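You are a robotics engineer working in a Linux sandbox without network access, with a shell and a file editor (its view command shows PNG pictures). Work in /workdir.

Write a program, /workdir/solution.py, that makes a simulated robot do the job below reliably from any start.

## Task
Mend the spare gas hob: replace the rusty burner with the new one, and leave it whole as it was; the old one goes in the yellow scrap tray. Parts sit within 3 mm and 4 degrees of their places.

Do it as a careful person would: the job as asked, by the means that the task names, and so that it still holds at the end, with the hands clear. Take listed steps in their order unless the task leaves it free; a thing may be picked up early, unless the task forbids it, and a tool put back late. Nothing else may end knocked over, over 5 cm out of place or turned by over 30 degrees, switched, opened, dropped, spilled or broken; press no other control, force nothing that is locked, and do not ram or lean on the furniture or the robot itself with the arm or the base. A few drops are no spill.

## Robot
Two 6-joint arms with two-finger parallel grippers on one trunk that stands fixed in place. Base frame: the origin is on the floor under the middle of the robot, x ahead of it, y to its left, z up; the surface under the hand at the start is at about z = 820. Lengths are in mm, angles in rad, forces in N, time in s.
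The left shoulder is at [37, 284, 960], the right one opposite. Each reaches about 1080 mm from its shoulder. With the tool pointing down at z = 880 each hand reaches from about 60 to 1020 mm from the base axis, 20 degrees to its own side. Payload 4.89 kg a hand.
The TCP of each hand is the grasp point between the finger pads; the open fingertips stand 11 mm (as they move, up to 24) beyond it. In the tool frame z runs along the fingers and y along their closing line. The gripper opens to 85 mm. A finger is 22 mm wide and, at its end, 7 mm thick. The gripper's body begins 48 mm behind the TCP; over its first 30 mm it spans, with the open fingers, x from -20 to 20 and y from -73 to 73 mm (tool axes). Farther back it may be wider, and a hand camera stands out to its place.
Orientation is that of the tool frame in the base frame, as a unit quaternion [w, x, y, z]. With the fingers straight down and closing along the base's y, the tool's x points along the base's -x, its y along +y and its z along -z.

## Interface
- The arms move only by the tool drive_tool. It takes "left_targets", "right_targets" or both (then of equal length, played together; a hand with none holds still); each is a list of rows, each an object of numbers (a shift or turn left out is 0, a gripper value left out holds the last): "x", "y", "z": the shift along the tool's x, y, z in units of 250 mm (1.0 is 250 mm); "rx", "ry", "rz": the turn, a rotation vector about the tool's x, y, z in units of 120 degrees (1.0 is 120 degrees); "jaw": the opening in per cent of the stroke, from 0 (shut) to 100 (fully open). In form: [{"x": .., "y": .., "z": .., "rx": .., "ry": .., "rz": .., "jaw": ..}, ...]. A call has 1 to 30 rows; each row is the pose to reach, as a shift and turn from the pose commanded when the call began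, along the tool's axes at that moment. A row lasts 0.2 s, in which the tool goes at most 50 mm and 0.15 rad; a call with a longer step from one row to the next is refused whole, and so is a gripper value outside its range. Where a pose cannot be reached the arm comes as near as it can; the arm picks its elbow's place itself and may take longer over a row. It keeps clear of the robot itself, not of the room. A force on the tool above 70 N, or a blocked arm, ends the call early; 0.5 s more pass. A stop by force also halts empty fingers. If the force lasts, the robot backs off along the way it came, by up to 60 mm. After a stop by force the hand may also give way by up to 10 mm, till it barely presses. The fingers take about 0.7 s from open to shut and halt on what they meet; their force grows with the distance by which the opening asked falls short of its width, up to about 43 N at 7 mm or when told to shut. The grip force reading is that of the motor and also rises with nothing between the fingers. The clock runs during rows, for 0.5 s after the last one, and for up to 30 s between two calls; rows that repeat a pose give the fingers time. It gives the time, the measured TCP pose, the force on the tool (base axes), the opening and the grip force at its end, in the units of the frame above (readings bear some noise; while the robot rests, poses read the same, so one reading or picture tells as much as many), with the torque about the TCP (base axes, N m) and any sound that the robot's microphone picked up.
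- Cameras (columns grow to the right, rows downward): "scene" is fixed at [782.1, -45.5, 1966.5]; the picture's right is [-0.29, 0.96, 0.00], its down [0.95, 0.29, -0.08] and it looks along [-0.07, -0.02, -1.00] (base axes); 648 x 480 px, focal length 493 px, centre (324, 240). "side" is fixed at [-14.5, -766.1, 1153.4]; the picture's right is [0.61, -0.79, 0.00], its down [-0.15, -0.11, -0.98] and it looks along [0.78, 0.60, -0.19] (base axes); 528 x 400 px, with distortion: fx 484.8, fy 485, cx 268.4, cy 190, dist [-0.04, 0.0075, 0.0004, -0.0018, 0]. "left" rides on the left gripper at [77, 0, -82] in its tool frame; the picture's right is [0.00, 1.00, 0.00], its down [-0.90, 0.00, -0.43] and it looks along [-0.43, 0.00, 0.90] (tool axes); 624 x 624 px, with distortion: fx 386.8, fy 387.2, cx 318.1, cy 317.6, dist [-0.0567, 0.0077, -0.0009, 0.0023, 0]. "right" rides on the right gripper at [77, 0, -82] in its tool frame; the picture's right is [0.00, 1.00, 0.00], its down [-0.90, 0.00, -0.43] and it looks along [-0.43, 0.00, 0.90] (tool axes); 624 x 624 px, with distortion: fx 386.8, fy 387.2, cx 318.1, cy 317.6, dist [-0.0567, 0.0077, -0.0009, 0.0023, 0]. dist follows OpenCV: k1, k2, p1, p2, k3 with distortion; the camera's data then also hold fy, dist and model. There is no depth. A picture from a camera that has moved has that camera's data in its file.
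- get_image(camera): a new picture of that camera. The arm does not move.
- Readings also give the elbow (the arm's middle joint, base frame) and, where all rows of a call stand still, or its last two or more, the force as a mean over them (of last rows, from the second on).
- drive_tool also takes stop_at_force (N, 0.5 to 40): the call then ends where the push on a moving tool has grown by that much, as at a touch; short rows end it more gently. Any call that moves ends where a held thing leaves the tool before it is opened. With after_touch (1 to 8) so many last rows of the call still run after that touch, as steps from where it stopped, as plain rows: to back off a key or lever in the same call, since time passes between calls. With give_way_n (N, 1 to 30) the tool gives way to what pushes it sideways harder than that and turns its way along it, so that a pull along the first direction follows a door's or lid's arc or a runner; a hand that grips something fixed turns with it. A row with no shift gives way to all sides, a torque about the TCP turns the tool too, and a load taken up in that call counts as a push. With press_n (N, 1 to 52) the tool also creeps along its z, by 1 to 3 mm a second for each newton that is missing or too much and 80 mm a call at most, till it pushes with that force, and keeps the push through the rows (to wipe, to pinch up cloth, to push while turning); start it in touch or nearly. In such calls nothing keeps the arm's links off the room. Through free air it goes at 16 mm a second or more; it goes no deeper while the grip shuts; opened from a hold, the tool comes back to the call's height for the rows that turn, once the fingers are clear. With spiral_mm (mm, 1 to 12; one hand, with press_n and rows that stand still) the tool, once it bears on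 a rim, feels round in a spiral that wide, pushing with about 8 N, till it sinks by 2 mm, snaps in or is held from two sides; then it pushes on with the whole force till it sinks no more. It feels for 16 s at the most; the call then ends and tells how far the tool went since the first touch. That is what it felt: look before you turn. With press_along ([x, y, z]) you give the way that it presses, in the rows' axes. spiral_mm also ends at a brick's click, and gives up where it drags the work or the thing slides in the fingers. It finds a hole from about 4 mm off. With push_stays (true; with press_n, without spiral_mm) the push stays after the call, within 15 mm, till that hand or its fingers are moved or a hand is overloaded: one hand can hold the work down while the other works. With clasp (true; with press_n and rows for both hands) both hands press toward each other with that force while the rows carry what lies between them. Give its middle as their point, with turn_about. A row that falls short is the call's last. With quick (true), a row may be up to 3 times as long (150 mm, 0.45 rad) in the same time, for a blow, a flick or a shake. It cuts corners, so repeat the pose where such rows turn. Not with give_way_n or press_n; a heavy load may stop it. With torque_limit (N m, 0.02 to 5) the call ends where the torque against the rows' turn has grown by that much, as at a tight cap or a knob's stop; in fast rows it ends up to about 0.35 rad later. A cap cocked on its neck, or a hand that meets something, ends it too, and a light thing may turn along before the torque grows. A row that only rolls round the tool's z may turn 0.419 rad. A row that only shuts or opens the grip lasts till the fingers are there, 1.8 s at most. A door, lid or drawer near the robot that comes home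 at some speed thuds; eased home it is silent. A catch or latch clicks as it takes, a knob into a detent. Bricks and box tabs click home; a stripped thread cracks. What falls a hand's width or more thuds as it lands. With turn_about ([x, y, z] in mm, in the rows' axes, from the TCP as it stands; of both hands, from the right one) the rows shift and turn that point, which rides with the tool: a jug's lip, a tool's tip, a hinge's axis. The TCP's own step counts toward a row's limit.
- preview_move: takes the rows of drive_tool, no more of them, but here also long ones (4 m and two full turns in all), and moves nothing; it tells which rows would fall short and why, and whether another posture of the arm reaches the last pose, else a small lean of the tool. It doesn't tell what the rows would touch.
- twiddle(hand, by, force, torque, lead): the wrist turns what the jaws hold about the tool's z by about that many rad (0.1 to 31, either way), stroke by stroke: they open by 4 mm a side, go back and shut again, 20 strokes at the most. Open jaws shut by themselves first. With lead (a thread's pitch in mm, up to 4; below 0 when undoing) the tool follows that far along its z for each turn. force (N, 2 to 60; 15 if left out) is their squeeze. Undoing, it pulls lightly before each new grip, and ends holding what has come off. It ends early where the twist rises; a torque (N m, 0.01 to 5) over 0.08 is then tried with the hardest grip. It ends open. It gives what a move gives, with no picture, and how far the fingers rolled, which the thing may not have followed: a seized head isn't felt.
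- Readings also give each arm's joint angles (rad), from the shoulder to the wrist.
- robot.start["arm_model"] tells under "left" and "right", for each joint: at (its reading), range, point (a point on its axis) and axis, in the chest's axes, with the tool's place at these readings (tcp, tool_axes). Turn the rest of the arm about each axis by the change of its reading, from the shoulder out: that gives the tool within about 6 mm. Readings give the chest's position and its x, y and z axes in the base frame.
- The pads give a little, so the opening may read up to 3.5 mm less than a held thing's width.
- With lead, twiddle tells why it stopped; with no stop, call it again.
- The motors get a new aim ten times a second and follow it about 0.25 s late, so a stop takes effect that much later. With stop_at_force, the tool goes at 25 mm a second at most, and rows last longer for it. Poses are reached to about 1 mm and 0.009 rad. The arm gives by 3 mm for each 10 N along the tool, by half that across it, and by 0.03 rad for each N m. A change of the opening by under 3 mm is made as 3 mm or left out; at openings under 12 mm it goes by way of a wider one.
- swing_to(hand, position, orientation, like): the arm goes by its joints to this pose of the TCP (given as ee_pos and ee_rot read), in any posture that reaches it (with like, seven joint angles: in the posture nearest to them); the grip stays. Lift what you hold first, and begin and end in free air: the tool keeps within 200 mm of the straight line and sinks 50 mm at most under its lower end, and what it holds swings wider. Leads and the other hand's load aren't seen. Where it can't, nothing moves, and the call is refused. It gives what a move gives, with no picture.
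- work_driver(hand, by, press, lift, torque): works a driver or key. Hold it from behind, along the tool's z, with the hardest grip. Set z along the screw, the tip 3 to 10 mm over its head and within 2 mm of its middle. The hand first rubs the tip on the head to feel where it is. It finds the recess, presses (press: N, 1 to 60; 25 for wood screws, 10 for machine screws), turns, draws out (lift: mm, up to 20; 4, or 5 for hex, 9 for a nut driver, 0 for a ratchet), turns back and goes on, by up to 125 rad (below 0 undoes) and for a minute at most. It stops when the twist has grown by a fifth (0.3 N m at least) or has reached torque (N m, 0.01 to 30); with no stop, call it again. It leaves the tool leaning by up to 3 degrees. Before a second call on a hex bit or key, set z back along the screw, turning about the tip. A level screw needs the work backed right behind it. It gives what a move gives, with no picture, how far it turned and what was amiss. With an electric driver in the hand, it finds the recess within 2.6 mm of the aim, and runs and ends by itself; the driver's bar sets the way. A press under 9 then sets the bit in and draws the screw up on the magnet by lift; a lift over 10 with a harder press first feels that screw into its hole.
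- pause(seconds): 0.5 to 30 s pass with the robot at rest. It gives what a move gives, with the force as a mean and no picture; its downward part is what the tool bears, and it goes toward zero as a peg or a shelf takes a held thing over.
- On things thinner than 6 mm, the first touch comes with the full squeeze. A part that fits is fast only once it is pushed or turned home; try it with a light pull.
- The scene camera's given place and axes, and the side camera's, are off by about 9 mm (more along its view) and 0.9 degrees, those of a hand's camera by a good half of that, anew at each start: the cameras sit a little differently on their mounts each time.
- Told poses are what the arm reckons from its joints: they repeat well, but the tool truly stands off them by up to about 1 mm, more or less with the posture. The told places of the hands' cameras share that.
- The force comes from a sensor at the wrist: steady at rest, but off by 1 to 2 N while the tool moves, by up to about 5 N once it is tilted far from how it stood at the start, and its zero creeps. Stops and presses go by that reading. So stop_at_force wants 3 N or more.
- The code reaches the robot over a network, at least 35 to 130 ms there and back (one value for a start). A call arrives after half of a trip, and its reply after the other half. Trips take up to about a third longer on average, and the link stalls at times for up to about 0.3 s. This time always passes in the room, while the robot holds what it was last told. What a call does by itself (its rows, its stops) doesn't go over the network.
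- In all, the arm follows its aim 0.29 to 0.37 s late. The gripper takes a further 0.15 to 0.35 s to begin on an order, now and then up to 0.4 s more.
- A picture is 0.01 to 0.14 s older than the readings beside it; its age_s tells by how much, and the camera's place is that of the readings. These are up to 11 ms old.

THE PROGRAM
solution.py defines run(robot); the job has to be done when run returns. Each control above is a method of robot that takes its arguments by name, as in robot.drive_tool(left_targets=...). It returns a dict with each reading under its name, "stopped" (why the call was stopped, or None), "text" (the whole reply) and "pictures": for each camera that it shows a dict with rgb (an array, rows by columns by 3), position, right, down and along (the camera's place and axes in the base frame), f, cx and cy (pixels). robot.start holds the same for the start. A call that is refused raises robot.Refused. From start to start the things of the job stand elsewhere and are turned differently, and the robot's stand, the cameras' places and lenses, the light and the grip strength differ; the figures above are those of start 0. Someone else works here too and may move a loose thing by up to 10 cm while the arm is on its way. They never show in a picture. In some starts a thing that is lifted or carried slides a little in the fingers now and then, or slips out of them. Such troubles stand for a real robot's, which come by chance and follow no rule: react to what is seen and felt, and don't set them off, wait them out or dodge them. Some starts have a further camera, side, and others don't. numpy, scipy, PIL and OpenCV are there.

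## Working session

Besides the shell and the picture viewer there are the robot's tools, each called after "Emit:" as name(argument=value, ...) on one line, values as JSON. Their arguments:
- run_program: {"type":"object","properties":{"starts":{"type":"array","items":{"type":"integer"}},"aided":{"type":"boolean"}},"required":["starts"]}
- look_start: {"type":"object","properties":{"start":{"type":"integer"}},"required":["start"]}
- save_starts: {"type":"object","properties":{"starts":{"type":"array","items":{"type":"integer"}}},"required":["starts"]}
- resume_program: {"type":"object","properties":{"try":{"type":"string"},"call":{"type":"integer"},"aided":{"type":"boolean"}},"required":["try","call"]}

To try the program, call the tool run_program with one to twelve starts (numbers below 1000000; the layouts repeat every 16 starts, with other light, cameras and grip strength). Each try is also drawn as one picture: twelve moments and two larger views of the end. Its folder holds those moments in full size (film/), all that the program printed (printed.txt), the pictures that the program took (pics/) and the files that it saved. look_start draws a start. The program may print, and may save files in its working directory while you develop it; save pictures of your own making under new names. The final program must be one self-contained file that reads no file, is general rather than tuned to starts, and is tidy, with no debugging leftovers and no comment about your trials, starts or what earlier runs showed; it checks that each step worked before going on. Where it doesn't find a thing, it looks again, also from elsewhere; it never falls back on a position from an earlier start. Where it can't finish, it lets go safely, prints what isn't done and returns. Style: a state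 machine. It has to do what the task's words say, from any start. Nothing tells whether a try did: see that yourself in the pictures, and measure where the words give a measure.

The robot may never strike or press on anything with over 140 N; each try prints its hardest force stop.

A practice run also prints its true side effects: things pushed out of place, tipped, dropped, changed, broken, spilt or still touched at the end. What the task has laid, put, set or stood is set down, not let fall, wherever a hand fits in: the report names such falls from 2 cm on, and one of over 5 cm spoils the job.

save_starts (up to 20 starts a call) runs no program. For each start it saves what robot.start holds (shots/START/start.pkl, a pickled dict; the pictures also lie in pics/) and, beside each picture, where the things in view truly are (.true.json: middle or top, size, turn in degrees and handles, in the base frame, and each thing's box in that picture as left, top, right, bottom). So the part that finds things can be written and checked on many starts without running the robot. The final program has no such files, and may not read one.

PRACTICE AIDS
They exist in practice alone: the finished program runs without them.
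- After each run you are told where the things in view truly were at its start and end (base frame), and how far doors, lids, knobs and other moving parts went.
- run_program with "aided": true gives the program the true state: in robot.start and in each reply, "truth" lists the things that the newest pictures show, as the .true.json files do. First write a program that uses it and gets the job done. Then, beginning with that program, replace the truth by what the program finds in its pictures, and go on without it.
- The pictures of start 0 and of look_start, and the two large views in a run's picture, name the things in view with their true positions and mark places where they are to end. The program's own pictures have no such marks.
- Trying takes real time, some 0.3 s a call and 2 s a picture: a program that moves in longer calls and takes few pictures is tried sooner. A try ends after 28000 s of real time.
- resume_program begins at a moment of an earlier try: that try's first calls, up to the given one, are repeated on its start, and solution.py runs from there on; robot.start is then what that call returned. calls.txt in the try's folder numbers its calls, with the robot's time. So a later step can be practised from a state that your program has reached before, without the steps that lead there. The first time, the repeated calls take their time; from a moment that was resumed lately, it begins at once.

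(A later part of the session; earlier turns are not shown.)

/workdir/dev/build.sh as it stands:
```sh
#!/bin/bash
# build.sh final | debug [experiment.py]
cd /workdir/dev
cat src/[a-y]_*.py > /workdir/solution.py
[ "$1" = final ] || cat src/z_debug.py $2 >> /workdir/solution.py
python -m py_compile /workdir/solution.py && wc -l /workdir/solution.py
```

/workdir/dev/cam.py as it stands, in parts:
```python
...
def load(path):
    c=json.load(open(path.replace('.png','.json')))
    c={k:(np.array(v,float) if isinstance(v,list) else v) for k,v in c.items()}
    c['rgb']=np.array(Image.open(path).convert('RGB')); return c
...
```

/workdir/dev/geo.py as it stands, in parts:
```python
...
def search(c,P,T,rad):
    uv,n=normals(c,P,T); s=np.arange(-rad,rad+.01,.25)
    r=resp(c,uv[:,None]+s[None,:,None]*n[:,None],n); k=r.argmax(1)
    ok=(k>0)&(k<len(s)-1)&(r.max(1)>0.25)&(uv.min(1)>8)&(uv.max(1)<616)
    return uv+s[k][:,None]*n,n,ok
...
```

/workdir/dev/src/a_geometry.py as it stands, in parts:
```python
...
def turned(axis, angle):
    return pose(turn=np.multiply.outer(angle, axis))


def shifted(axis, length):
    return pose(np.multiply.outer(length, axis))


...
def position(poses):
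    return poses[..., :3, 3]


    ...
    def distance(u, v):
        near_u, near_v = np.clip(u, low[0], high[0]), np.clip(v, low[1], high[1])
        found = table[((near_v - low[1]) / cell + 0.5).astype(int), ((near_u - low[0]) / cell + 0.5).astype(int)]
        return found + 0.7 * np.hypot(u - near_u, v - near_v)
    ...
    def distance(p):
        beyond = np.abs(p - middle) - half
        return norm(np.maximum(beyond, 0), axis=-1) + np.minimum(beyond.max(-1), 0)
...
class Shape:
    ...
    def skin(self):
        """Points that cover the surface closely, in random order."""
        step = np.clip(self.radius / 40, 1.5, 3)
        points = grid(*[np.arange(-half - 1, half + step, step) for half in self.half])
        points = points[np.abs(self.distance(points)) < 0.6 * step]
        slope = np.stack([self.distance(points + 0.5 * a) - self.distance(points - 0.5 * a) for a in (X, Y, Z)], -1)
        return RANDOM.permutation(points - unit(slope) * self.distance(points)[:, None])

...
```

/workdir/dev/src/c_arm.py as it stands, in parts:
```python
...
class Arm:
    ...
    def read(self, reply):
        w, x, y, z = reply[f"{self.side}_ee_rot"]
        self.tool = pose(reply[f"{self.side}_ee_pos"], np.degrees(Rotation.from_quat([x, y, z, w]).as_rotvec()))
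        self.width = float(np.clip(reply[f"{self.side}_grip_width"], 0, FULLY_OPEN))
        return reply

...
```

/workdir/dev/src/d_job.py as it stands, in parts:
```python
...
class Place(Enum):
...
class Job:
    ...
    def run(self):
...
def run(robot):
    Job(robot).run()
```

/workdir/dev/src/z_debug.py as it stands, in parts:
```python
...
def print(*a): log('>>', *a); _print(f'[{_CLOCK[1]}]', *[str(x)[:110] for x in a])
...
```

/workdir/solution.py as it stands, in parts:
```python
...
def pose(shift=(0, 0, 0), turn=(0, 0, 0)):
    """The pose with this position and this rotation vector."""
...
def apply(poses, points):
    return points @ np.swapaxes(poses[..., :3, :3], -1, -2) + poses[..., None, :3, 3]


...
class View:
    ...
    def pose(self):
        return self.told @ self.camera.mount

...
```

Emit:
run_program(starts=[100,101,102,103,104,105])

```text
start 100: the program ran to its end; ended at 654 s after 355 calls; force stops 0; side effects: none; picture: runs/023_start100/film.png
truly, at the start (base frame, mm): new burner middle [790.0, 173.0, 848.0], turned 107.0 degrees; drip bowl middle [801.0, -50.0, 895.0], turned -90.0 degrees; flame cap middle [801.0, -50.0, 911.0], turned -90.0 degrees; pan support middle [801.0, -50.0, 915.0], turned -90.0 degrees; rusty burner middle [801.0, -50.0, 880.0], turned -90.0 degrees; yellow scrap tray top [691.0, -360.0, 824.0], turned -90.0 degrees; spare hob knob middle [652.0, -120.0, 860.0], turned to 0.0 degrees (shut 0.0, open 90.0); wooden block middle [676.0, 260.0, 832.0], turned -90.0 degrees; scrap tray middle [691.0, -360.0, 835.0], turned -90.0 degrees; spare gas hob middle [801.0, -50.0, 857.0], turned -90.0 degrees
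truly, at the end (base frame, mm): new burner middle [801.0, -49.0, 880.0], turned 69.0 degrees; drip bowl middle [801.0, -50.0, 895.0], turned -88.0 degrees; flame cap middle [800.0, -50.0, 911.0], turned -91.0 degrees; pan support middle [801.0, -51.0, 915.0], turned -89.0 degrees; rusty burner middle [691.0, -360.0, 852.0], turned -75.0 degrees; yellow scrap tray top [691.0, -360.0, 824.0], turned -90.0 degrees; scrap tray middle [691.0, -360.0, 835.0], turned -90.0 degrees; wooden block middle [676.0, 260.0, 832.0], turned -90.0 degrees; spare hob knob middle [652.0, -120.0, 860.0], turned to 0.0 degrees (shut 0.0, open 90.0)
truly, parts that move: spare hob knob turns from 0 (shut) to 90 (open) degrees: 0 at the start, 0 to 0 on the way, 0 at the end; top left dish cupboard drawer slides from 0 (shut) to 308 (open) mm: 0 at the start, 0 to 0 on the way, 0 at the end; top right dish cupboard drawer slides from 0 (shut) to 308 (open) mm: 0 at the start, 0 to 0 on the way, 0 at the end; right dish cupboard door turns from 0 (shut) to 108 (open) degrees: 0 at the start, 0 to 0 on the way, 0 at the end
The hob is whole again with the new burner, and the rusty one is in the scrap tray.

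start 101: the program ran to its end; ended at 631 s after 344 calls; force stops 0; side effects: none; picture: runs/023_start101/film.png
truly, at the start (base frame, mm): new burner middle [779.0, 195.0, 854.0], turned -117.0 degrees; drip bowl middle [851.0, -150.0, 895.0], turned -90.0 degrees; flame cap middle [851.0, -150.0, 911.0], turned -90.0 degrees; pan support middle [851.0, -150.0, 915.0], turned -90.0 degrees; rusty burner middle [851.0, -150.0, 880.0], turned -90.0 degrees; yellow scrap tray top [741.0, -460.0, 824.0], turned -90.0 degrees; spare hob knob middle [702.0, -220.0, 860.0], turned to 0.0 degrees (shut 0.0, open 90.0); scrap tray middle [741.0, -460.0, 835.0], turned -90.0 degrees; wooden block middle [779.0, 195.0, 832.0], turned -117.0 degrees; spare gas hob middle [851.0, -150.0, 857.0], turned -90.0 degrees
truly, at the end (base frame, mm): new burner middle [851.0, -150.0, 880.0], turned -139.0 degrees; drip bowl middle [850.0, -151.0, 895.0], turned -88.0 degrees; flame cap middle [850.0, -150.0, 911.0], turned -90.0 degrees; pan support middle [851.0, -150.0, 915.0], turned -90.0 degrees; rusty burner middle [741.0, -459.0, 852.0], turned -90.0 degrees; yellow scrap tray top [741.0, -460.0, 824.0], turned -90.0 degrees; spare hob knob middle [702.0, -220.0, 860.0], turned to 0.0 degrees (shut 0.0, open 90.0); scrap tray middle [741.0, -460.0, 835.0], turned -90.0 degrees
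truly, parts that move: spare hob knob turns from 0 (shut) to 90 (open) degrees: 0 at the start, 0 to 0 on the way, 0 at the end; top left dish cupboard drawer slides from 0 (shut) to 308 (open) mm: 0 at the start, 0 to 0 on the way, 0 at the end; top right dish cupboard drawer slides from 0 (shut) to 308 (open) mm: 0 at the start, 0 to 0 on the way, 0 at the end; right dish cupboard door turns from 0 (shut) to 108 (open) degrees: 0 at the start, 0 to 0 on the way, 0 at the end
The hob is whole again with the new burner, and the rusty one is in the scrap tray.

start 102: the program ran to its end; ended at 598 s after 327 calls; force stops 0; side effects: none; picture: runs/023_start102/film.png
truly, at the start (base frame, mm): new burner middle [868.0, 185.0, 848.0], turned -127.0 degrees; drip bowl middle [801.0, -50.0, 895.0], turned -90.0 degrees; flame cap middle [801.0, -50.0, 911.0], turned -90.0 degrees; pan support middle [801.0, -50.0, 915.0], turned -90.0 degrees; rusty burner middle [801.0, -50.0, 880.0], turned -90.0 degrees; yellow scrap tray top [691.0, -360.0, 824.0], turned -90.0 degrees; wooden block middle [676.0, 260.0, 832.0], turned -90.0 degrees; scrap tray middle [691.0, -360.0, 835.0], turned -90.0 degrees; spare hob knob middle [652.0, -120.0, 860.0], turned to 0.0 degrees (shut 0.0, open 90.0); gas hob leaflet middle [887.0, -435.0, 953.0], turned -92.0 degrees
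truly, at the end (base frame, mm): new burner middle [801.0, -51.0, 880.0], turned -156.0 degrees; drip bowl middle [801.0, -50.0, 895.0], turned -90.0 degrees; flame cap middle [801.0, -51.0, 911.0], turned -91.0 degrees; pan support middle [801.0, -51.0, 915.0], turned -90.0 degrees; rusty burner middle [690.0, -360.0, 852.0], turned -75.0 degrees; yellow scrap tray top [691.0, -360.0, 824.0], turned -90.0 degrees; scrap tray middle [691.0, -360.0, 835.0], turned -90.0 degrees; wooden block middle [676.0, 260.0, 832.0], turned -90.0 degrees; spare hob knob middle [652.0, -120.0, 860.0], turned to 0.0 degrees (shut 0.0, open 90.0)
truly, parts that move: spare hob knob turns from 0 (shut) to 90 (open) degrees: 0 at the start, 0 to 0 on the way, 0 at the end; top left dish cupboard drawer slides from 0 (shut) to 308 (open) mm: 0 at the start, 0 to 0 on the way, 0 at the end; top right dish cupboard drawer slides from 0 (shut) to 308 (open) mm: 0 at the start, 0 to 0 on the way, 0 at the end; right dish cupboard door turns from 0 (shut) to 108 (open) degrees: 0 at the start, 0 to 0 on the way, 0 at the end
The hob is whole again with the new burner, and the rusty one is in the scrap tray.

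start 103: the program ran to its end; ended at 689 s after 380 calls; force stops 0; side effects: none; picture: runs/023_start103/film.png
truly, at the start (base frame, mm): new burner middle [736.0, 168.0, 854.0], turned -94.0 degrees; drip bowl middle [801.0, -50.0, 895.0], turned -90.0 degrees; flame cap middle [801.0, -50.0, 911.0], turned -90.0 degrees; pan support middle [801.0, -50.0, 915.0], turned -90.0 degrees; rusty burner middle [801.0, -50.0, 880.0], turned -90.0 degrees; yellow scrap tray top [691.0, -360.0, 824.0], turned -90.0 degrees; spare hob knob middle [652.0, -120.0, 860.0], turned to 0.0 degrees (shut 0.0, open 90.0); wooden block middle [736.0, 168.0, 832.0], turned -94.0 degrees; scrap tray middle [691.0, -360.0, 835.0], turned -90.0 degrees; spare gas hob middle [801.0, -50.0, 857.0], turned -90.0 degrees
truly, at the end (base frame, mm): new burner middle [801.0, -50.0, 880.0], turned -65.0 degrees; drip bowl middle [801.0, -51.0, 895.0], turned -90.0 degrees; flame cap middle [801.0, -49.0, 911.0], turned -90.0 degrees; pan support middle [801.0, -49.0, 915.0], turned -90.0 degrees; rusty burner middle [690.0, -359.0, 852.0], turned -105.0 degrees; yellow scrap tray top [691.0, -360.0, 824.0], turned -90.0 degrees; scrap tray middle [691.0, -360.0, 835.0], turned -90.0 degrees; spare hob knob middle [652.0, -120.0, 860.0], turned to 0.0 degrees (shut 0.0, open 90.0)
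truly, parts that move: spare hob knob turns from 0 (shut) to 90 (open) degrees: 0 at the start, 0 to 0 on the way, 0 at the end; top left dish cupboard drawer slides from 0 (shut) to 308 (open) mm: 0 at the start, 0 to 0 on the way, 0 at the end; top right dish cupboard drawer slides from 0 (shut) to 308 (open) mm: 0 at the start, 0 to 0 on the way, 0 at the end; right dish cupboard door turns from 0 (shut) to 108 (open) degrees: 0 at the start, 0 to 0 on the way, 0 at the end
The hob is whole again with the new burner, and the rusty one is in the scrap tray.

start 104: the program ran to its end; ended at 739 s after 413 calls; force stops 0; side effects: none; picture: runs/023_start104/film.png
truly, at the start (base frame, mm): new burner middle [785.0, 175.0, 848.0], turned 12.0 degrees; drip bowl middle [801.0, -50.0, 895.0], turned -90.0 degrees; flame cap middle [801.0, -50.0, 911.0], turned -90.0 degrees; pan support middle [801.0, -50.0, 915.0], turned -90.0 degrees; rusty burner middle [801.0, -50.0, 880.0], turned -90.0 degrees; yellow scrap tray top [691.0, -360.0, 824.0], turned -90.0 degrees; wooden block middle [676.0, 260.0, 832.0], turned -90.0 degrees; scrap tray middle [691.0, -360.0, 835.0], turned -90.0 degrees; spare hob knob middle [652.0, -120.0, 860.0], turned to 0.0 degrees (shut 0.0, open 90.0); gas hob leaflet middle [869.0, -438.0, 953.0], turned -91.0 degrees
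truly, at the end (base frame, mm): new burner middle [801.0, -50.0, 880.0], turned -14.0 degrees; drip bowl middle [800.0, -50.0, 895.0], turned -107.0 degrees; flame cap middle [801.0, -50.0, 911.0], turned -90.0 degrees; pan support middle [801.0, -50.0, 915.0], turned -90.0 degrees; rusty burner middle [691.0, -360.0, 852.0], turned -105.0 degrees; yellow scrap tray top [691.0, -360.0, 824.0], turned -90.0 degrees; scrap tray middle [691.0, -360.0, 835.0], turned -90.0 degrees; wooden block middle [676.0, 260.0, 832.0], turned -90.0 degrees; spare hob knob middle [652.0, -120.0, 860.0], turned to 0.0 degrees (shut 0.0, open 90.0)
truly, parts that move: spare hob knob turns from 0 (shut) to 90 (open) degrees: 0 at the start, 0 to 0 on the way, 0 at the end; top left dish cupboard drawer slides from 0 (shut) to 308 (open) mm: 0 at the start, 0 to 0 on the way, 0 at the end; top right dish cupboard drawer slides from 0 (shut) to 308 (open) mm: 0 at the start, 0 to 0 on the way, 0 at the end; right dish cupboard door turns from 0 (shut) to 108 (open) degrees: 0 at the start, 0 to 0 on the way, 0 at the end
carry: stopped in row 21 (left hand): the held thing left the tool; the commanded pose is now the measured one
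The hob is whole again with the new burner, and the rusty one is in the scrap tray.

start 105: the program ran to its end; ended at 635 s after 335 calls; force stops 0; side effects: none; picture: runs/023_start105/film.png
truly, at the start (base frame, mm): new burner middle [794.0, 177.0, 854.0], turned -84.0 degrees; drip bowl middle [851.0, -100.0, 895.0], turned -90.0 degrees; flame cap middle [851.0, -100.0, 911.0], turned -90.0 degrees; pan support middle [851.0, -100.0, 915.0], turned -90.0 degrees; rusty burner middle [851.0, -100.0, 880.0], turned -90.0 degrees; yellow scrap tray top [741.0, -410.0, 824.0], turned -90.0 degrees; spare hob knob middle [702.0, -170.0, 860.0], turned to 0.0 degrees (shut 0.0, open 90.0); scrap tray middle [741.0, -410.0, 835.0], turned -90.0 degrees
truly, at the end (base frame, mm): new burner middle [852.0, -100.0, 880.0], turned -105.0 degrees; drip bowl middle [851.0, -100.0, 895.0], turned -90.0 degrees; flame cap middle [851.0, -101.0, 911.0], turned -90.0 degrees; pan support middle [851.0, -100.0, 915.0], turned -89.0 degrees; rusty burner middle [741.0, -410.0, 852.0], turned -90.0 degrees; yellow scrap tray top [741.0, -410.0, 824.0], turned -90.0 degrees; scrap tray middle [741.0, -410.0, 835.0], turned -90.0 degrees; spare hob knob middle [702.0, -170.0, 860.0], turned to 0.0 degrees (shut 0.0, open 90.0)
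truly, parts that move: spare hob knob turns from 0 (shut) to 90 (open) degrees: 0 at the start, 0 to 0 on the way, 0 at the end; top left dish cupboard drawer slides from 0 (shut) to 308 (open) mm: 0 at the start, 0 to 0 on the way, 0 at the end; top right dish cupboard drawer slides from 0 (shut) to 308 (open) mm: 0 at the start, 0 to 0 on the way, 0 at the end; right dish cupboard door turns from 0 (shut) to 108 (open) degrees: 0 at the start, 0 to 0 on the way, 0 at the end
The hob is whole again with the new burner, and the rusty one is in the scrap tray.
```

View /workdir/runs/023_start104/film.png

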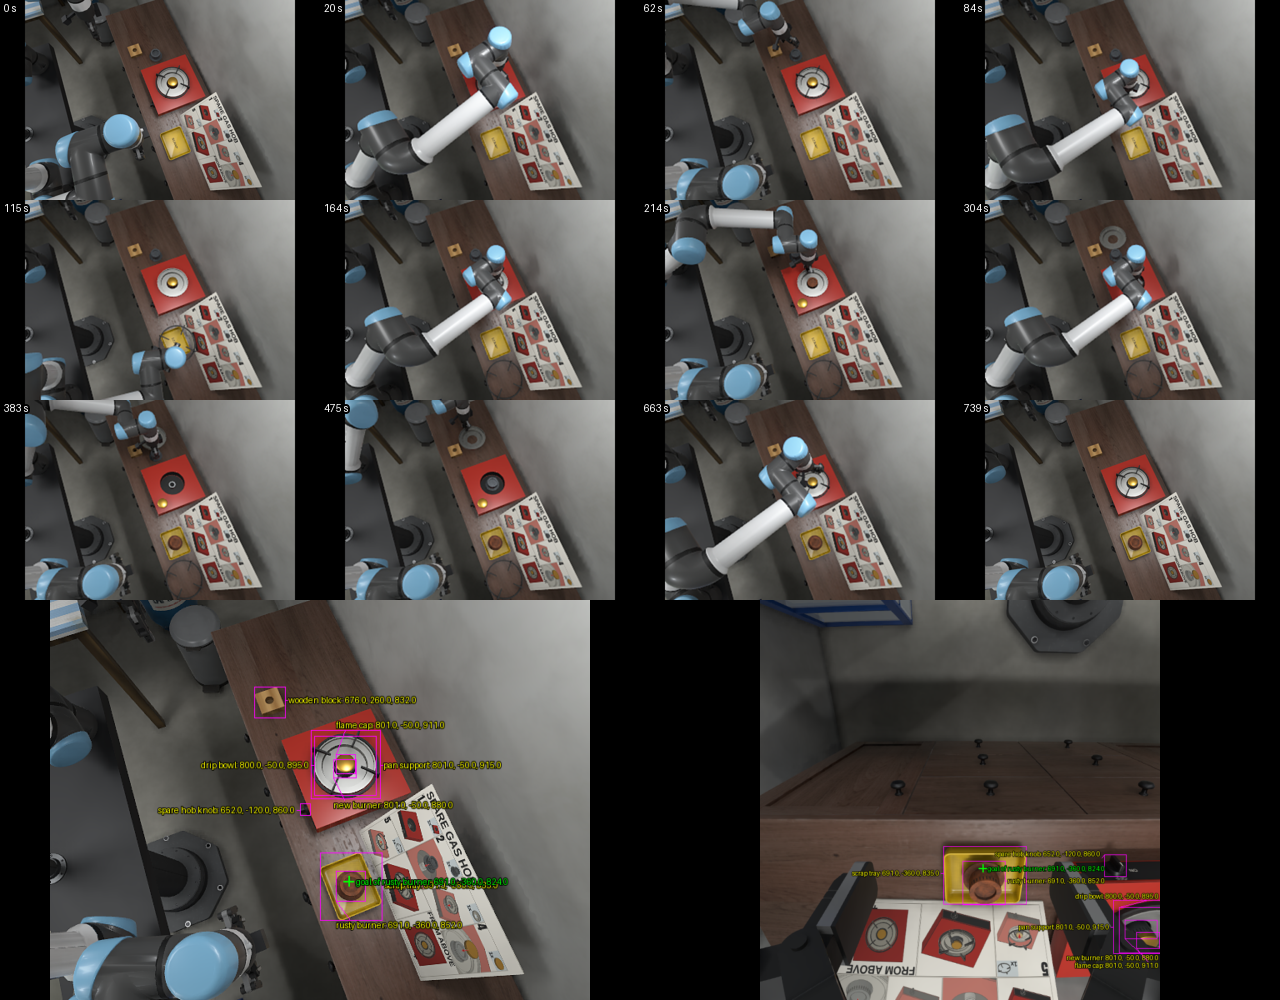

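```bash
cd /workdir; cp solution.py dev/final_v1.py; ls runs/023_start104 runs/023_start104/film; cat runs/023_start104/printed.txt
```

```text
runs/023_start104:
calls.txt
film
film.png
pics
printed.txt
solution.py

runs/023_start104/film:
00_0s.png
01_20s.png
02_62s.png
03_84s.png
04_115s.png
05_164s.png
06_214s.png
07_304s.png
08_383s.png
09_475s.png
10_663s.png
11_739s.png
carry: stopped in row 21 (left hand): the held thing left the tool; the commanded pose is now the measured one
The hob is whole again with the new burner, and the rusty one is in the scrap tray.
```

```bash
cd /workdir; ls runs/023_start104/pics | head -100 | tr '\n' ' '; cat start0/pics/*.true.json 2>/dev/null | head -50; ls shots | head -30 | tr '\n' ' '; python - <<'E'
import json,glob
for f in sorted(glob.glob('shots/*/pics/*scene.true.json'))[:1]:
    print(f); 
    for t in json.load(open(f)): print(t)
E
```

```text
000_left.json 000_left.png 000_right.json 000_right.png 000_scene.json 000_scene.png 000_side.json 000_side.png 005_scene.json 005_scene.png 009_right.json 009_right.png 012_right.json 012_right.png 016_right.json 016_right.png 019_right.json 019_right.png 023_right.json 023_right.png 028_left.json 028_left.png 032_left.json 032_left.png 035_left.json 035_left.png 040_left.json 040_left.png 044_left.json 044_left.png 049_left.json 049_left.png 053_left.json 053_left.png 060_right.json 060_right.png 071_right.json 071_right.png 075_right.json 075_right.png 079_right.json 079_right.png 083_right.json 083_right.png 087_right.json 087_right.png 091_right.json 091_right.png 103_right.json 103_right.png 106_right.json 106_right.png 110_right.json 110_right.png 121_right.json 121_right.png 125_right.json 125_right.png 135_right.json 135_right.png 138_right.json 138_right.png 144_left.json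 144_left.png 152_left.json 152_left.png 157_left.json 157_left.png 161_left.json 161_left.png 169_left.json 169_left.png 173_left.json 173_left.png 177_left.json 177_left.png 180_left.json 180_left.png 186_right.json 186_right.png 189_right.json 189_right.png 194_right.json 194_right.png 197_right.json 197_right.png 201_right.json 201_right.png 204_right.json 204_right.png 208_right.json 208_right.png 220_right.json 220_right.png 223_right.json 223_right.png 226_right.json 226_right.png 230_right.json 230_right.png 0 1 10 11 12 13 14 15 2 3 4 5 6 7 8 9 shots/0/pics/000_scene.true.json
time_s
things
```

```bash
cd /workdir; python - <<'E'
import json,glob
for t in json.load(open('shots/0/pics/000_scene.true.json'))['things']: print(t)
from PIL import Image
ims=[Image.open(f'runs/023_start104/pics/{n}.png') for n in ('049_left','053_left','091_right','201_right')]
W=Image.new('RGB',(1248,1248))
for i,im in enumerate(ims): W.paste(im,((i%2)*624,(i//2)*624))
W.save('dev/v.png')
E
```

```text
{'name': 'new burner', 'centre': [885.0, 248.0, 848.0], 'size': [80.0, 80.0, 57.0], 'yaw': 116.0, 'tilt': 0, 'foot_top_z': [820.0, 877.0], 'box': [415, 345, 450, 381]}
{'name': 'drip bowl', 'centre': [801.0, -50.0, 895.0], 'size': [172.0, 172.0, 25.0], 'yaw': -90.0, 'tilt': 0, 'foot_top_z': [883.0, 908.0], 'box': [278, 249, 358, 329]}
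{'name': 'flame cap', 'centre': [801.0, -50.0, 911.0], 'size': [54.0, 54.0, 16.0], 'yaw': -90.0, 'tilt': 0, 'foot_top_z': [903.0, 920.0], 'box': [305, 276, 330, 302]}
{'name': 'pan support', 'centre': [801.0, -50.0, 915.0], 'size': [192.0, 192.0, 41.0], 'yaw': -90.0, 'tilt': 0, 'foot_top_z': [895.0, 936.0], 'box': [273, 245, 362, 334]}
{'name': 'rusty burner', 'centre': [801.0, -50.0, 880.0], 'size': [80.0, 80.0, 57.0], 'yaw': -90.0, 'tilt': 0, 'foot_top_z': [852.0, 909.0], 'box': [303, 274, 333, 304]}
{'name': 'yellow scrap tray', 'top': [691.0, -360.0, 824.0], 'size': [136.0, 110.0], 'yaw': -90.0}
{'name': 'wooden block', 'centre': [676.0, 260.0, 832.0], 'size': [75.0, 75.0, 24.0], 'yaw': -90.0, 'tilt': 0, 'foot_top_z': [820.0, 844.0], 'box': [441, 256, 483, 297]}
{'name': 'scrap tray', 'centre': [691.0, -360.0, 835.0], 'size': [150.0, 125.0, 30.0], 'yaw': -90.0, 'tilt': 0, 'foot_top_z': [820.0, 850.0], 'box': [166, 169, 242, 237]}
{'name': 'spare hob knob', 'centre': [652.0, -120.0, 860.0], 'moves': 'turns', 'axis': [-1.0, 0.0, 0.0], 'pivot': [660.0, -120.0, 860.0], 'now': 0.0, 'shut_open': [0.0, 90.0], 'box': [300, 210, 315, 221]}
{'name': 'gas hob leaflet', 'centre': [882.0, -424.0, 953.0], 'size': [420.0, 193.0, 265.0], 'yaw': -92.0, 'tilt': 0, 'foot_top_z': [820.0, 1085.0], 'box': [0, 205, 254, 344]}
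```

View /workdir/dev/v.png

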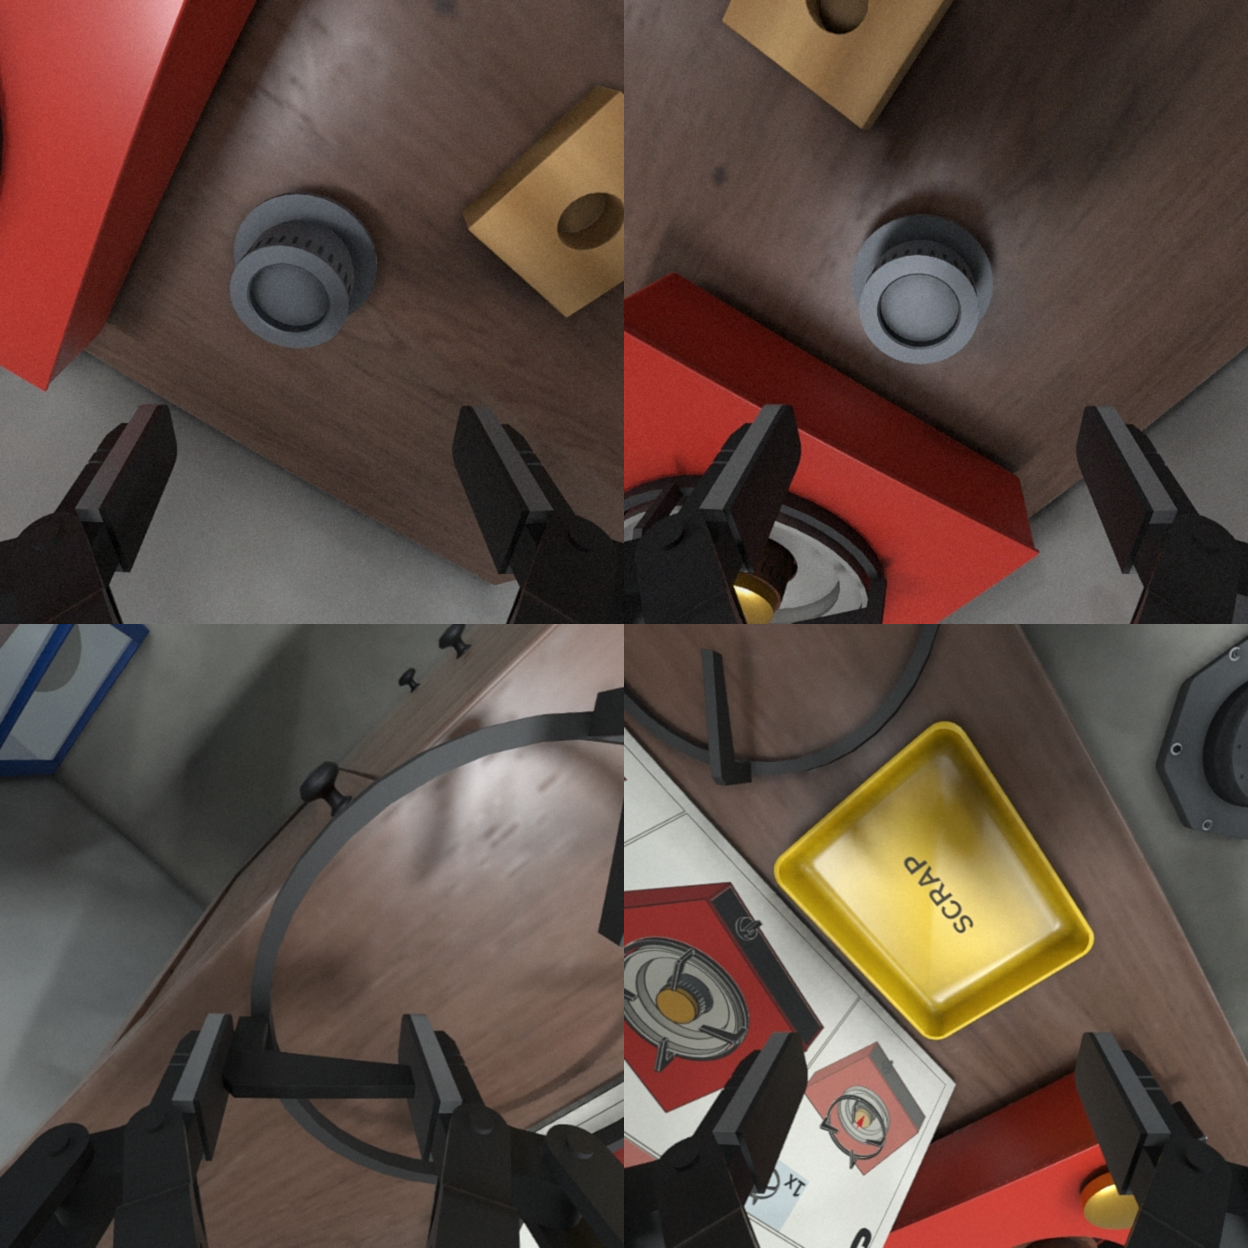

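```bash
cd /workdir; python - <<'E'
import json,glob,numpy as np,cv2
from PIL import Image
best=[]
for f in glob.glob('runs/023_start10[0-5]/pics/*_right.png'):
    im=np.array(Image.open(f).convert('RGB')).astype(int)
    paper=((im.min(-1)>150)&(im.max(-1)-im.min(-1)<25)).mean()
    best.append((paper,f))
best.sort(reverse=True); print(best[:8])
ims=[Image.open(f) for _,f in best[:4]]
W=Image.new('RGB',(1248,1248))
for i,im in enumerate(ims): W.paste(im.rotate(180),((i%2)*624,(i//2)*624))
W.save('dev/v.png')
E
```

```text
[(np.float64(0.1577472674227482), 'runs/023_start103/pics/185_right.png'), (np.float64(0.15678418803418803), 'runs/023_start103/pics/157_right.png'), (np.float64(0.15323748767258383), 'runs/023_start104/pics/204_right.png'), (np.float64(0.14883814102564102), 'runs/023_start103/pics/173_right.png'), (np.float64(0.14825258875739644), 'runs/023_start104/pics/244_right.png'), (np.float64(0.14581792406311636), 'runs/023_start104/pics/138_right.png'), (np.float64(0.14512193869165024), 'runs/023_start104/pics/456_right.png'), (np.float64(0.14361696663379356), 'runs/023_start101/pics/264_right.png')]
```

View /workdir/dev/v.png

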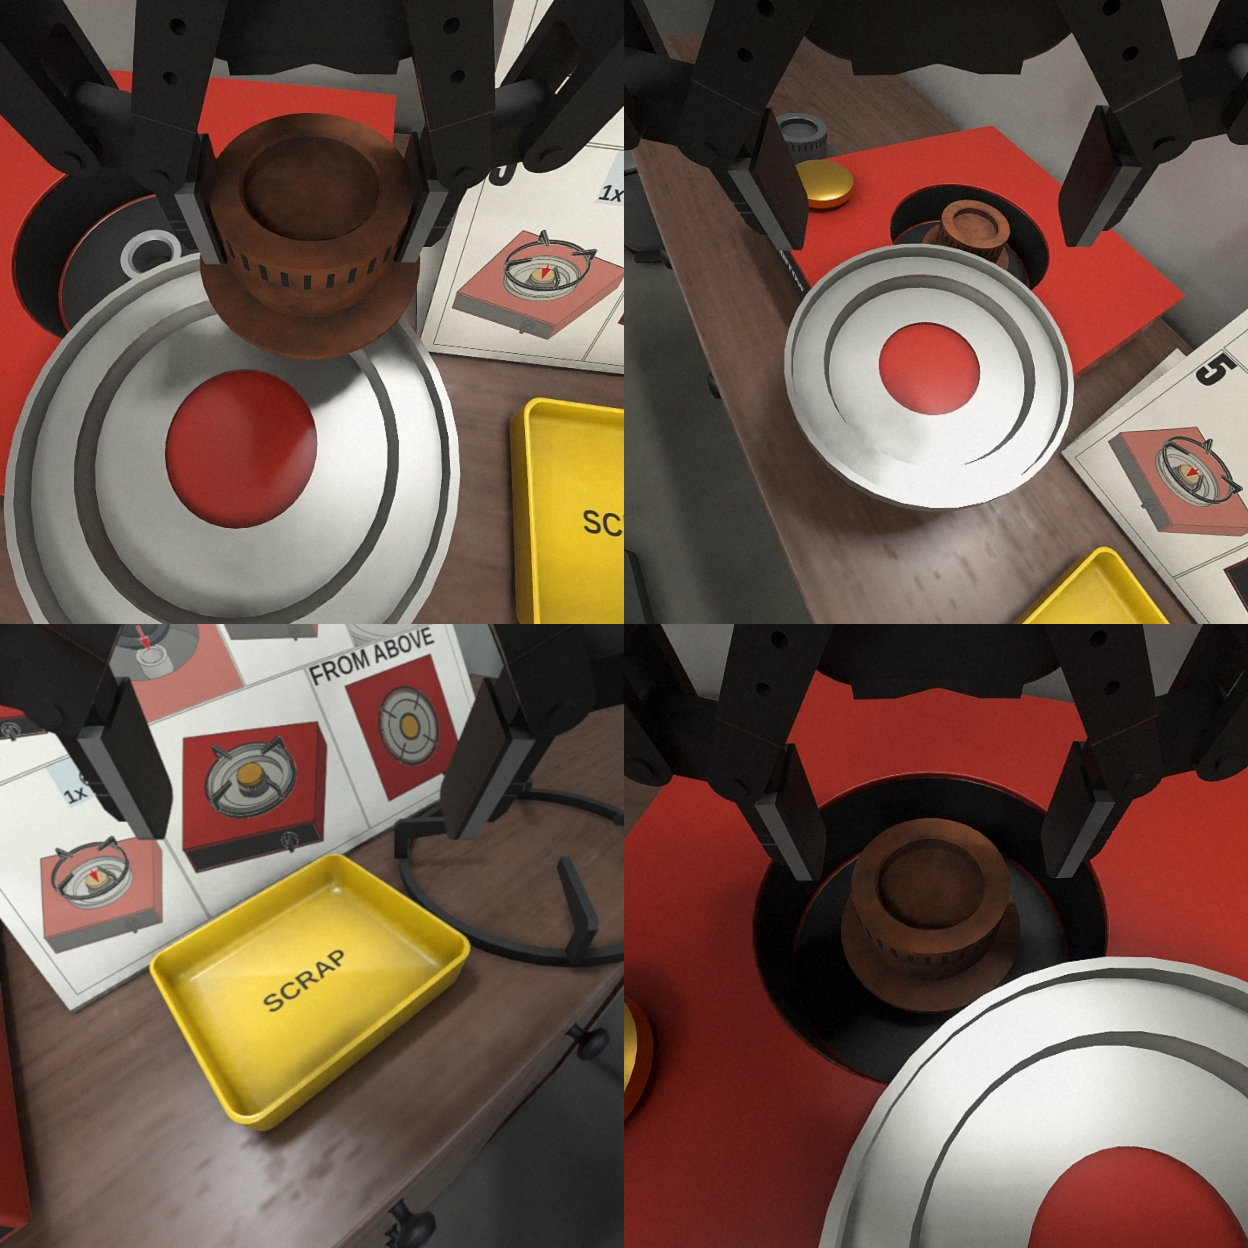

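```bash
cd /workdir; python - <<'E'
import json,glob,numpy as np,cv2,sys
sys.path.insert(0,'/workdir')
import solution as S
from PIL import Image
# leaflet pose of start 104
P=S.pose((869,-438,953),(0,0,-1))
face=np.array([(44,210,264),(44,-210,264),(-96.5,-210,2),(-96.5,210,2)],float)-[0,0,132.5]
W=S.apply(P,face)
res=[]
for f in glob.glob('runs/023_start104/pics/*.json'):
    if 'true' in f: continue
    d=json.load(open(f)); 
    R=np.array([d['right'],d['down'],d['along']]); c=(W-np.array(d['position']))@R.T
    if (c[:,2]<50).any(): continue
    uv=c[:,:2]/c[:,2:]*d['f']+[d['cx'],d['cy']]
    area=cv2.intersectConvexConvex(uv.astype(np.float32),np.array([[0,0],[624,0],[624,420],[0,420]],np.float32))[0]
    res.append((area*area/max(cv2.contourArea(uv.astype(np.float32)),1),f,uv))
res.sort(key=lambda r:-r[0])
out=[]
for a,f,uv in res[:4]:
    im=np.array(Image.open(f.replace('.json','.png')).convert('RGB'))
    H=cv2.getPerspectiveTransform(uv.astype(np.float32),np.array([[0,0],[630,0],[630,445],[0,445]],np.float32))
    out.append(cv2.warpPerspective(im,H,(630,445),flags=cv2.INTER_CUBIC)); print(f,a)
Image.fromarray(np.vstack([np.hstack(out[:2]),np.hstack(out[2:])])).save('dev/v.png')
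E
```

```text
runs/023_start104/pics/000_side.json 41854.92958199396
runs/023_start104/pics/000_scene.json 17792.414352284293
runs/023_start104/pics/005_scene.json 17792.414352284293
runs/023_start104/pics/197_right.json 15515.355683864442
```

View /workdir/dev/v.png

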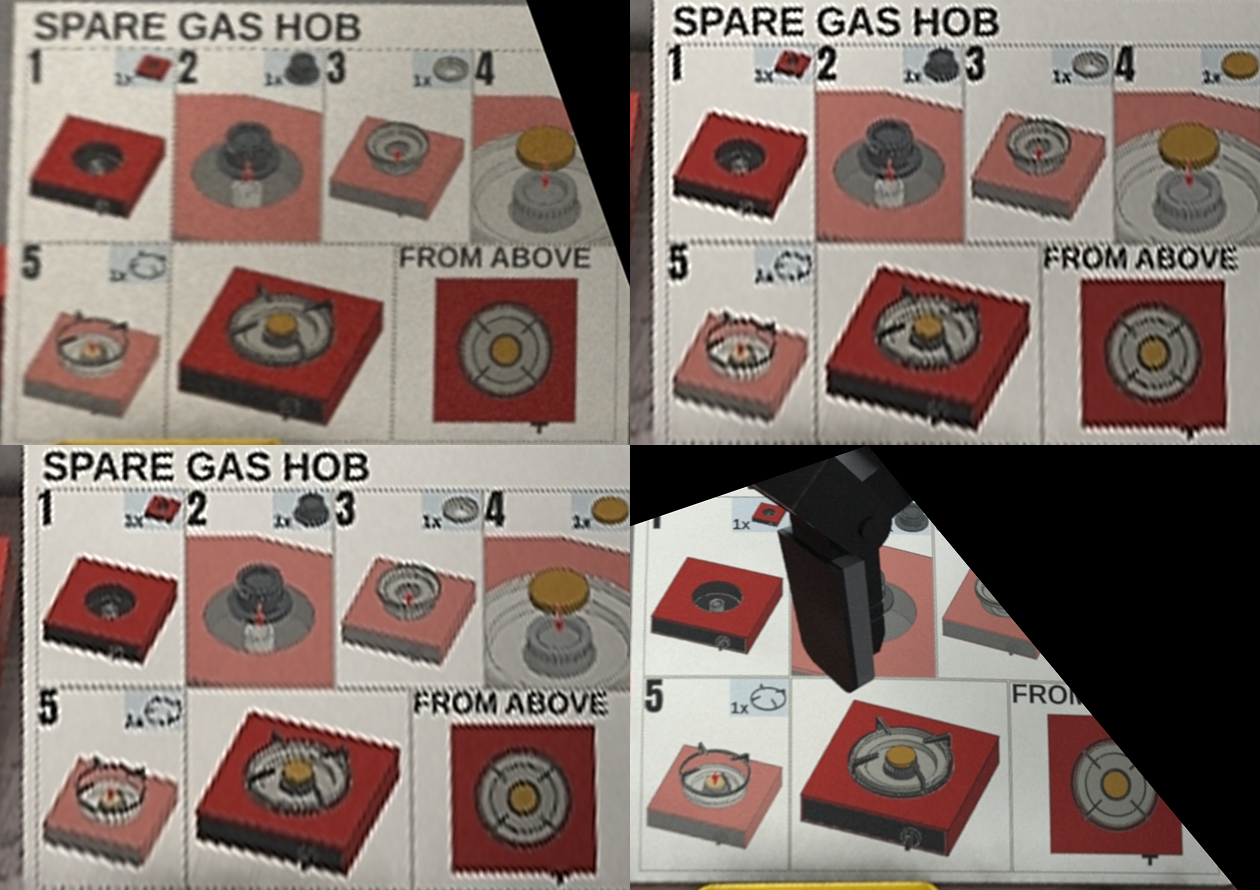

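```bash
cd /workdir; grep -h "isn't seen where" -r runs/*/log.txt | wc -l; grep "isn't seen where\|nowhere\|no way\|no free\|refused\|fell short\|caught" -r runs/*/log.txt | cut -c1-170 | tail -40; ls runs | wc -l
```

```text
5
runs/017_start0/log.txt:[558|931s|111] >> choose: no way is seen to take the drip bowl
runs/017_start0/log.txt:[615|1020s|121] >> choose: no way is seen to take the drip bowl
runs/017_start0/log.txt:[674|1117s|131] >> choose: no way is seen to take the drip bowl
runs/020_start35/log.txt:[305|552s|46] >> approach: the new burner isn't seen where it was
runs/020_start36/log.txt:[313|548s|44] >> approach: the new burner isn't seen where it was
runs/020_start36/log.txt:[515|871s|70] >> approach: the new burner isn't seen where it was
runs/020_start36/log.txt:[571|959s|78] >> approach: the new burner isn't seen where it was
runs/020_start36/log.txt:[729|1236s|102] >> approach: the new burner isn't seen where it was
runs/021_start36/log.txt:[87|609s|23] >> approach: the left arm has no free way
75
```

```bash
cd /workdir; python - <<'E'
# look for jumps of the true place of things between pictures while no hand was near them
import glob,pickle,numpy as np
for f in sorted(glob.glob('runs/*/dump.pkl')):
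    try: D=pickle.load(open(f,'rb'))
    except Exception as e: continue
    first={}; 
    for d in D:
        for k,t in d['truth'].items():
            c=np.array(t['centre'])
            if k in ('scrap tray','wooden block','gas hob','leaflet'):
                if k in first and np.linalg.norm(c-first[k])>8: print(f,k,d['call'],first[k],c); first[k]=c
                first.setdefault(k,c)
            if k=='new burner' and d['call']<190:
                if k in first and np.linalg.norm(c-first[k])>8: print(f,k,d['call'],first[k],c); first[k]=c
                first.setdefault(k,c)
E
```

```text
runs/015_start6/dump.pkl gas hob 120 [801. -50. 857.] [778. -20. 857.]
runs/019_start13/dump.pkl new burner 189 [807. 150. 854.] [808. 150. 916.]
runs/019_start29/dump.pkl leaflet 61 [ 880. -470.  953.] [ 904. -572.  953.]
runs/019_start29/dump.pkl leaflet 64 [ 904. -572.  953.] [ 904. -693.  953.]
runs/019_start29/dump.pkl leaflet 71 [ 904. -693.  953.] [ 904. -790.  953.]
runs/020_start36/dump.pkl scrap tray 170 [ 691. -360.  835.] [ 689. -375.  835.]
runs/021_start36/dump.pkl new burner 35 [813. 247. 848.] [813. 248. 864.]
runs/021_start36/dump.pkl new burner 39 [813. 248. 864.] [807. 246. 876.]
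runs/021_start36/dump.pkl new burner 42 [807. 246. 876.] [815. 247. 873.]
runs/021_start36/dump.pkl new burner 50 [815. 247. 873.] [810. 246. 856.]
runs/021_start36/dump.pkl new burner 63 [810. 246. 856.] [811. 246. 868.]
runs/021_start36/dump.pkl new burner 67 [811. 246. 868.] [806. 252. 875.]
runs/021_start36/dump.pkl new burner 73 [806. 252. 875.] [812. 247. 863.]
runs/021_start36/dump.pkl new burner 83 [812. 247. 863.] [813. 246. 850.]
runs/021_start36/dump.pkl new burner 106 [813. 246. 850.] [813. 247. 861.]
runs/021_start36/dump.pkl new burner 109 [813. 247. 861.] [841. 134. 927.]
runs/021_start36/dump.pkl new burner 112 [841. 134. 927.] [817.  24. 940.]
runs/021_start36/dump.pkl new burner 115 [817.  24. 940.] [801. -50. 940.]
runs/021_start36/dump.pkl new burner 130 [801. -50. 940.] [802. -50. 880.]
runs/022_start41/dump.pkl leaflet 71 [ 926. -518.  953.] [ 934. -520.  953.]
runs/022_start41/dump.pkl wooden block 463 [794. 177. 832.] [802. 164. 832.]
```

```bash
cd /workdir; python - <<'E'
import glob,re,numpy as np
n=0
for f in sorted(glob.glob('runs/*/log.txt')):
    L=open(f).read().split('\n')
    pos=[]
    for l in L:
        m=re.search(r'(located|hover) new burne \[([^\]]*)\]',l)
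        if m:
            pos.append((m.group(1),np.array(m.group(2).split(),float)))
            if m.group(1)=='hover': break
    if len(pos)>1:
        n+=1
        d=np.linalg.norm(pos[0][1]-pos[-1][1])
        if d>3: print(f,[(a,b.round()) for a,b in pos])
print(n)
E
grep -il "moved\|someone" runs/*/printed.txt | head; head -30 runs/023_start100/calls.txt | cut -c1-200
```

```text
36
runs/007_start18/printed.txt
runs/007_start24/printed.txt
1 2.4 s drive_tool
2 4.9 s drive_tool
3 5.0 s get_image
4 12.5 s drive_tool
5 13.6 s pause
6 13.7 s get_image
7 16.2 s drive_tool
8 17.3 s pause
9 17.3 s get_image
10 19.9 s drive_tool
11 20.9 s pause
12 21.0 s get_image
13 23.4 s drive_tool
14 24.4 s pause
15 24.5 s get_image
16 27.1 s drive_tool
17 28.1 s pause
18 28.1 s get_image
19 36.0 s drive_tool
20 39.9 s drive_tool
21 41.0 s pause
22 41.0 s get_image
23 43.6 s drive_tool
24 44.6 s pause
25 44.7 s get_image
26 46.9 s drive_tool
27 47.9 s pause
28 48.0 s get_image
29 50.3 s drive_tool
30 51.6 s drive_tool
```

```bash
cd /workdir; grep -i "moved\|someone" runs/007_start18/printed.txt runs/007_start24/printed.txt | cut -c1-300; ls runs | tr '\n' ' '; cat dev/sm.py; cat dev/mkresume.py
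```

```text
runs/007_start18/printed.txt:MOVED flame cap [796.0, -45.0, 903.0] [802.0, -86.0, 903.0]
runs/007_start18/printed.txt:MOVED flame cap [796.0, -45.0, 903.0] [802.0, -86.0, 903.0]
runs/007_start24/printed.txt:MOVED flame cap [801.0, -50.0, 911.0] [757.0, -81.0, 903.0]
002_start0 003_start0 004_start0 005_start0 006_start0 006_start3 006_start4 006_start6 006_start7 006_start8 007_start16 007_start17 007_start18 007_start19 007_start20 007_start21 007_start22 007_start23 007_start24 007_start25 008_start19 008_start24 009_start17 009_start19 009_start20 009_start24 010_start0 011_start0 012_start0 013_start0 014_start0 015_start12 015_start2 015_start6 015_start7 016_start6 017_start0 017_start13 017_start17 017_start19 017_start24 017_start6 018_start0 018_start13 018_start17 018_start18 018_start6 018_start7 019_start13 019_start26 019_start27 019_start28 019_start29 019_start30 019_start31 019_start33 020_start34 020_start35 020_start36 020_start37 020_start38 020_start39 021_start36 022_start40 022_start41 022_start42 022_start44 022_start47 022_start50 023_start100 023_start101 023_start102 023_start103 023_start104 023_start105 """summary of debug logs: only what is out of the ordinary"""
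import sys, glob, re
for d in sorted(glob.glob(f'/workdir/runs/{sys.argv[1]}*')):
    L = open(d + '/log.txt').read().split('\n'); print('==', d.split('/')[-1], ' '.join(re.findall(r'TASK (\w+) \w+ -> (\w)\w+ (\w)', l) and '%s>%s%s' % tuple(re.findall(r'TASK (\w+) \w+ -> (\w)\w+ (\w)', l)[0]) or '' for l in L if 'TASK' in l))
    for i, l in enumerate(L):
        m = re.search(r'err \[([^\]]*)\]', l); e = max(abs(float(x)) for x in m.group(1).split()) if m else 0
        k = l.split()[1] if len(l.split()) > 1 else ''
        odd = False
        if k == '>>' and 'whole again' not in l: odd = True
        if k == 'load':
            s = [float(x) for g in re.findall(r'slid \[([^\]]*)\] \[([^\]]*)\]', l)[0] for x in g.split()]
            key = [round(x / 3) for x in s]; odd = e > 2 or float(l.split()[-1]) < 0.38 or (max(map(abs, s)) > 3 and key != globals().get('last')); last = key
        if k in ('located', 'hover'): odd = e > 2 or float(re.search(r'tilt ([\d.]+)', l).group(1)) > 2
        if k == 'track': odd = e > 2.5
        if k == 'feel' and 'True' in l: odd = abs(float(l.replace(']', ' ').split()[-1]) - 12.2) > 1.5
        if k == 'fit' and re.search(r' n1 ', l) and len(re.search(r'v\[([^\]]*)\]', l).group(1).split()) > 1 and 'gas hob' not in l: odd = float(re.search(r'\] ([\d.]+) \[', l).group(1)) < 0.55
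        if 'Traceback' in l or 'Error' in l: odd = True
        if odd: print(re.sub(r' +', ' ', l)[:175])
"""mkresume.py try call part arm [extra.py]: an experiment that goes on from a try with its beliefs, in RECOVER"""
from T import *
name, call, part, arm = sys.argv[1], int(sys.argv[2]), sys.argv[3], sys.argv[4]
t = Try(name); c = min(k for k in t.by if k >= call); d = t.by[c][0]
cams = {n: [e for e in t.dump if e['cam'] == n][-1] for n in ('left', 'right', 'scene')}
turn = float([l for l in open(t.dir + '/log.txt') if 'seat_turn' in l][0].split()[-1])
s = f'''
def EXPERIMENT(job):
    w = job.world
    poses = { {k: None if v is None else v.tolist() for k, v in d['poses'].items()} }
    for b in w.bodies: b.pose = None if poses[b.name] is None else np.array(poses[b.name])
    w.support.seat_turn = {turn}; log('seat_turn', {turn})
    for cam, (m, c) in zip((job.left.camera, job.right.camera, job.scene), {[(cams[n]['mount'].tolist(), cams[n]['cast'].tolist()) for n in ('left', 'right', 'scene')]}):
        cam.mount, cam.cast = np.array(m), np.array(c)
    job.arm = job.{arm}; job.part = w.{part}; job.moves[w.new, Place.SEAT] += 1
    job.survey = lambda: State.RECOVER
    if 'SETUP' in globals(): SETUP(job)
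    job.run()
'''
open('er.py', 'w').write(s + (open(sys.argv[5]).read() if len(sys.argv) > 5 else ''))
os.system('./build.sh debug er.py')
```

```bash
cd /workdir/dev; cat > e3.py <<'E'

def EXPERIMENT(job):
    """practice only: falsify the belief, as if someone had moved the thing after the last look"""
    rng = np.random.default_rng(int(abs(job.robot.start['pictures']['scene']['position'][0]) * 1000) + 1)
    done = set(); bp = Job.best_plan
    def new_bp(self, part, place, leans=(0,)):
        w = self.world
        if place is not Place.ASIDE and (part.name, place) not in done:
            done.add((part.name, place))
            body = w.tray if place is Place.TRAY else part
            true = body.pose
            for _ in range(200):
                a = rng.uniform(0, 360); d = rng.uniform(15, 100)
                cand = shifted(turned(Z, a)[:3, 0], d) @ true @ turned(Z, rng.uniform(-15, 15) * bool(body.shape.period))
                if w.distance(apply(shifted(Z, 6) @ cand, body.shape.skin[:800]), [body]).min() < 4: continue
                if body in (w.cap, w.bowl) and norm(position(inv(w.top) @ cand)[:2]) < 110: continue
                body.pose = cand
                plan = bp(self, part, place, leans)
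                if plan is not None:
                    print(f'TEST MOVE {body.name} by {(position(true) - position(cand)).round()}'); return plan
                self.shunned = []
            body.pose = true
        return bp(self, part, place, leans)
    Job.best_plan = new_bp
    job.run()
E
./build.sh debug e3.py
```

```text
1691 /workdir/solution.py
```

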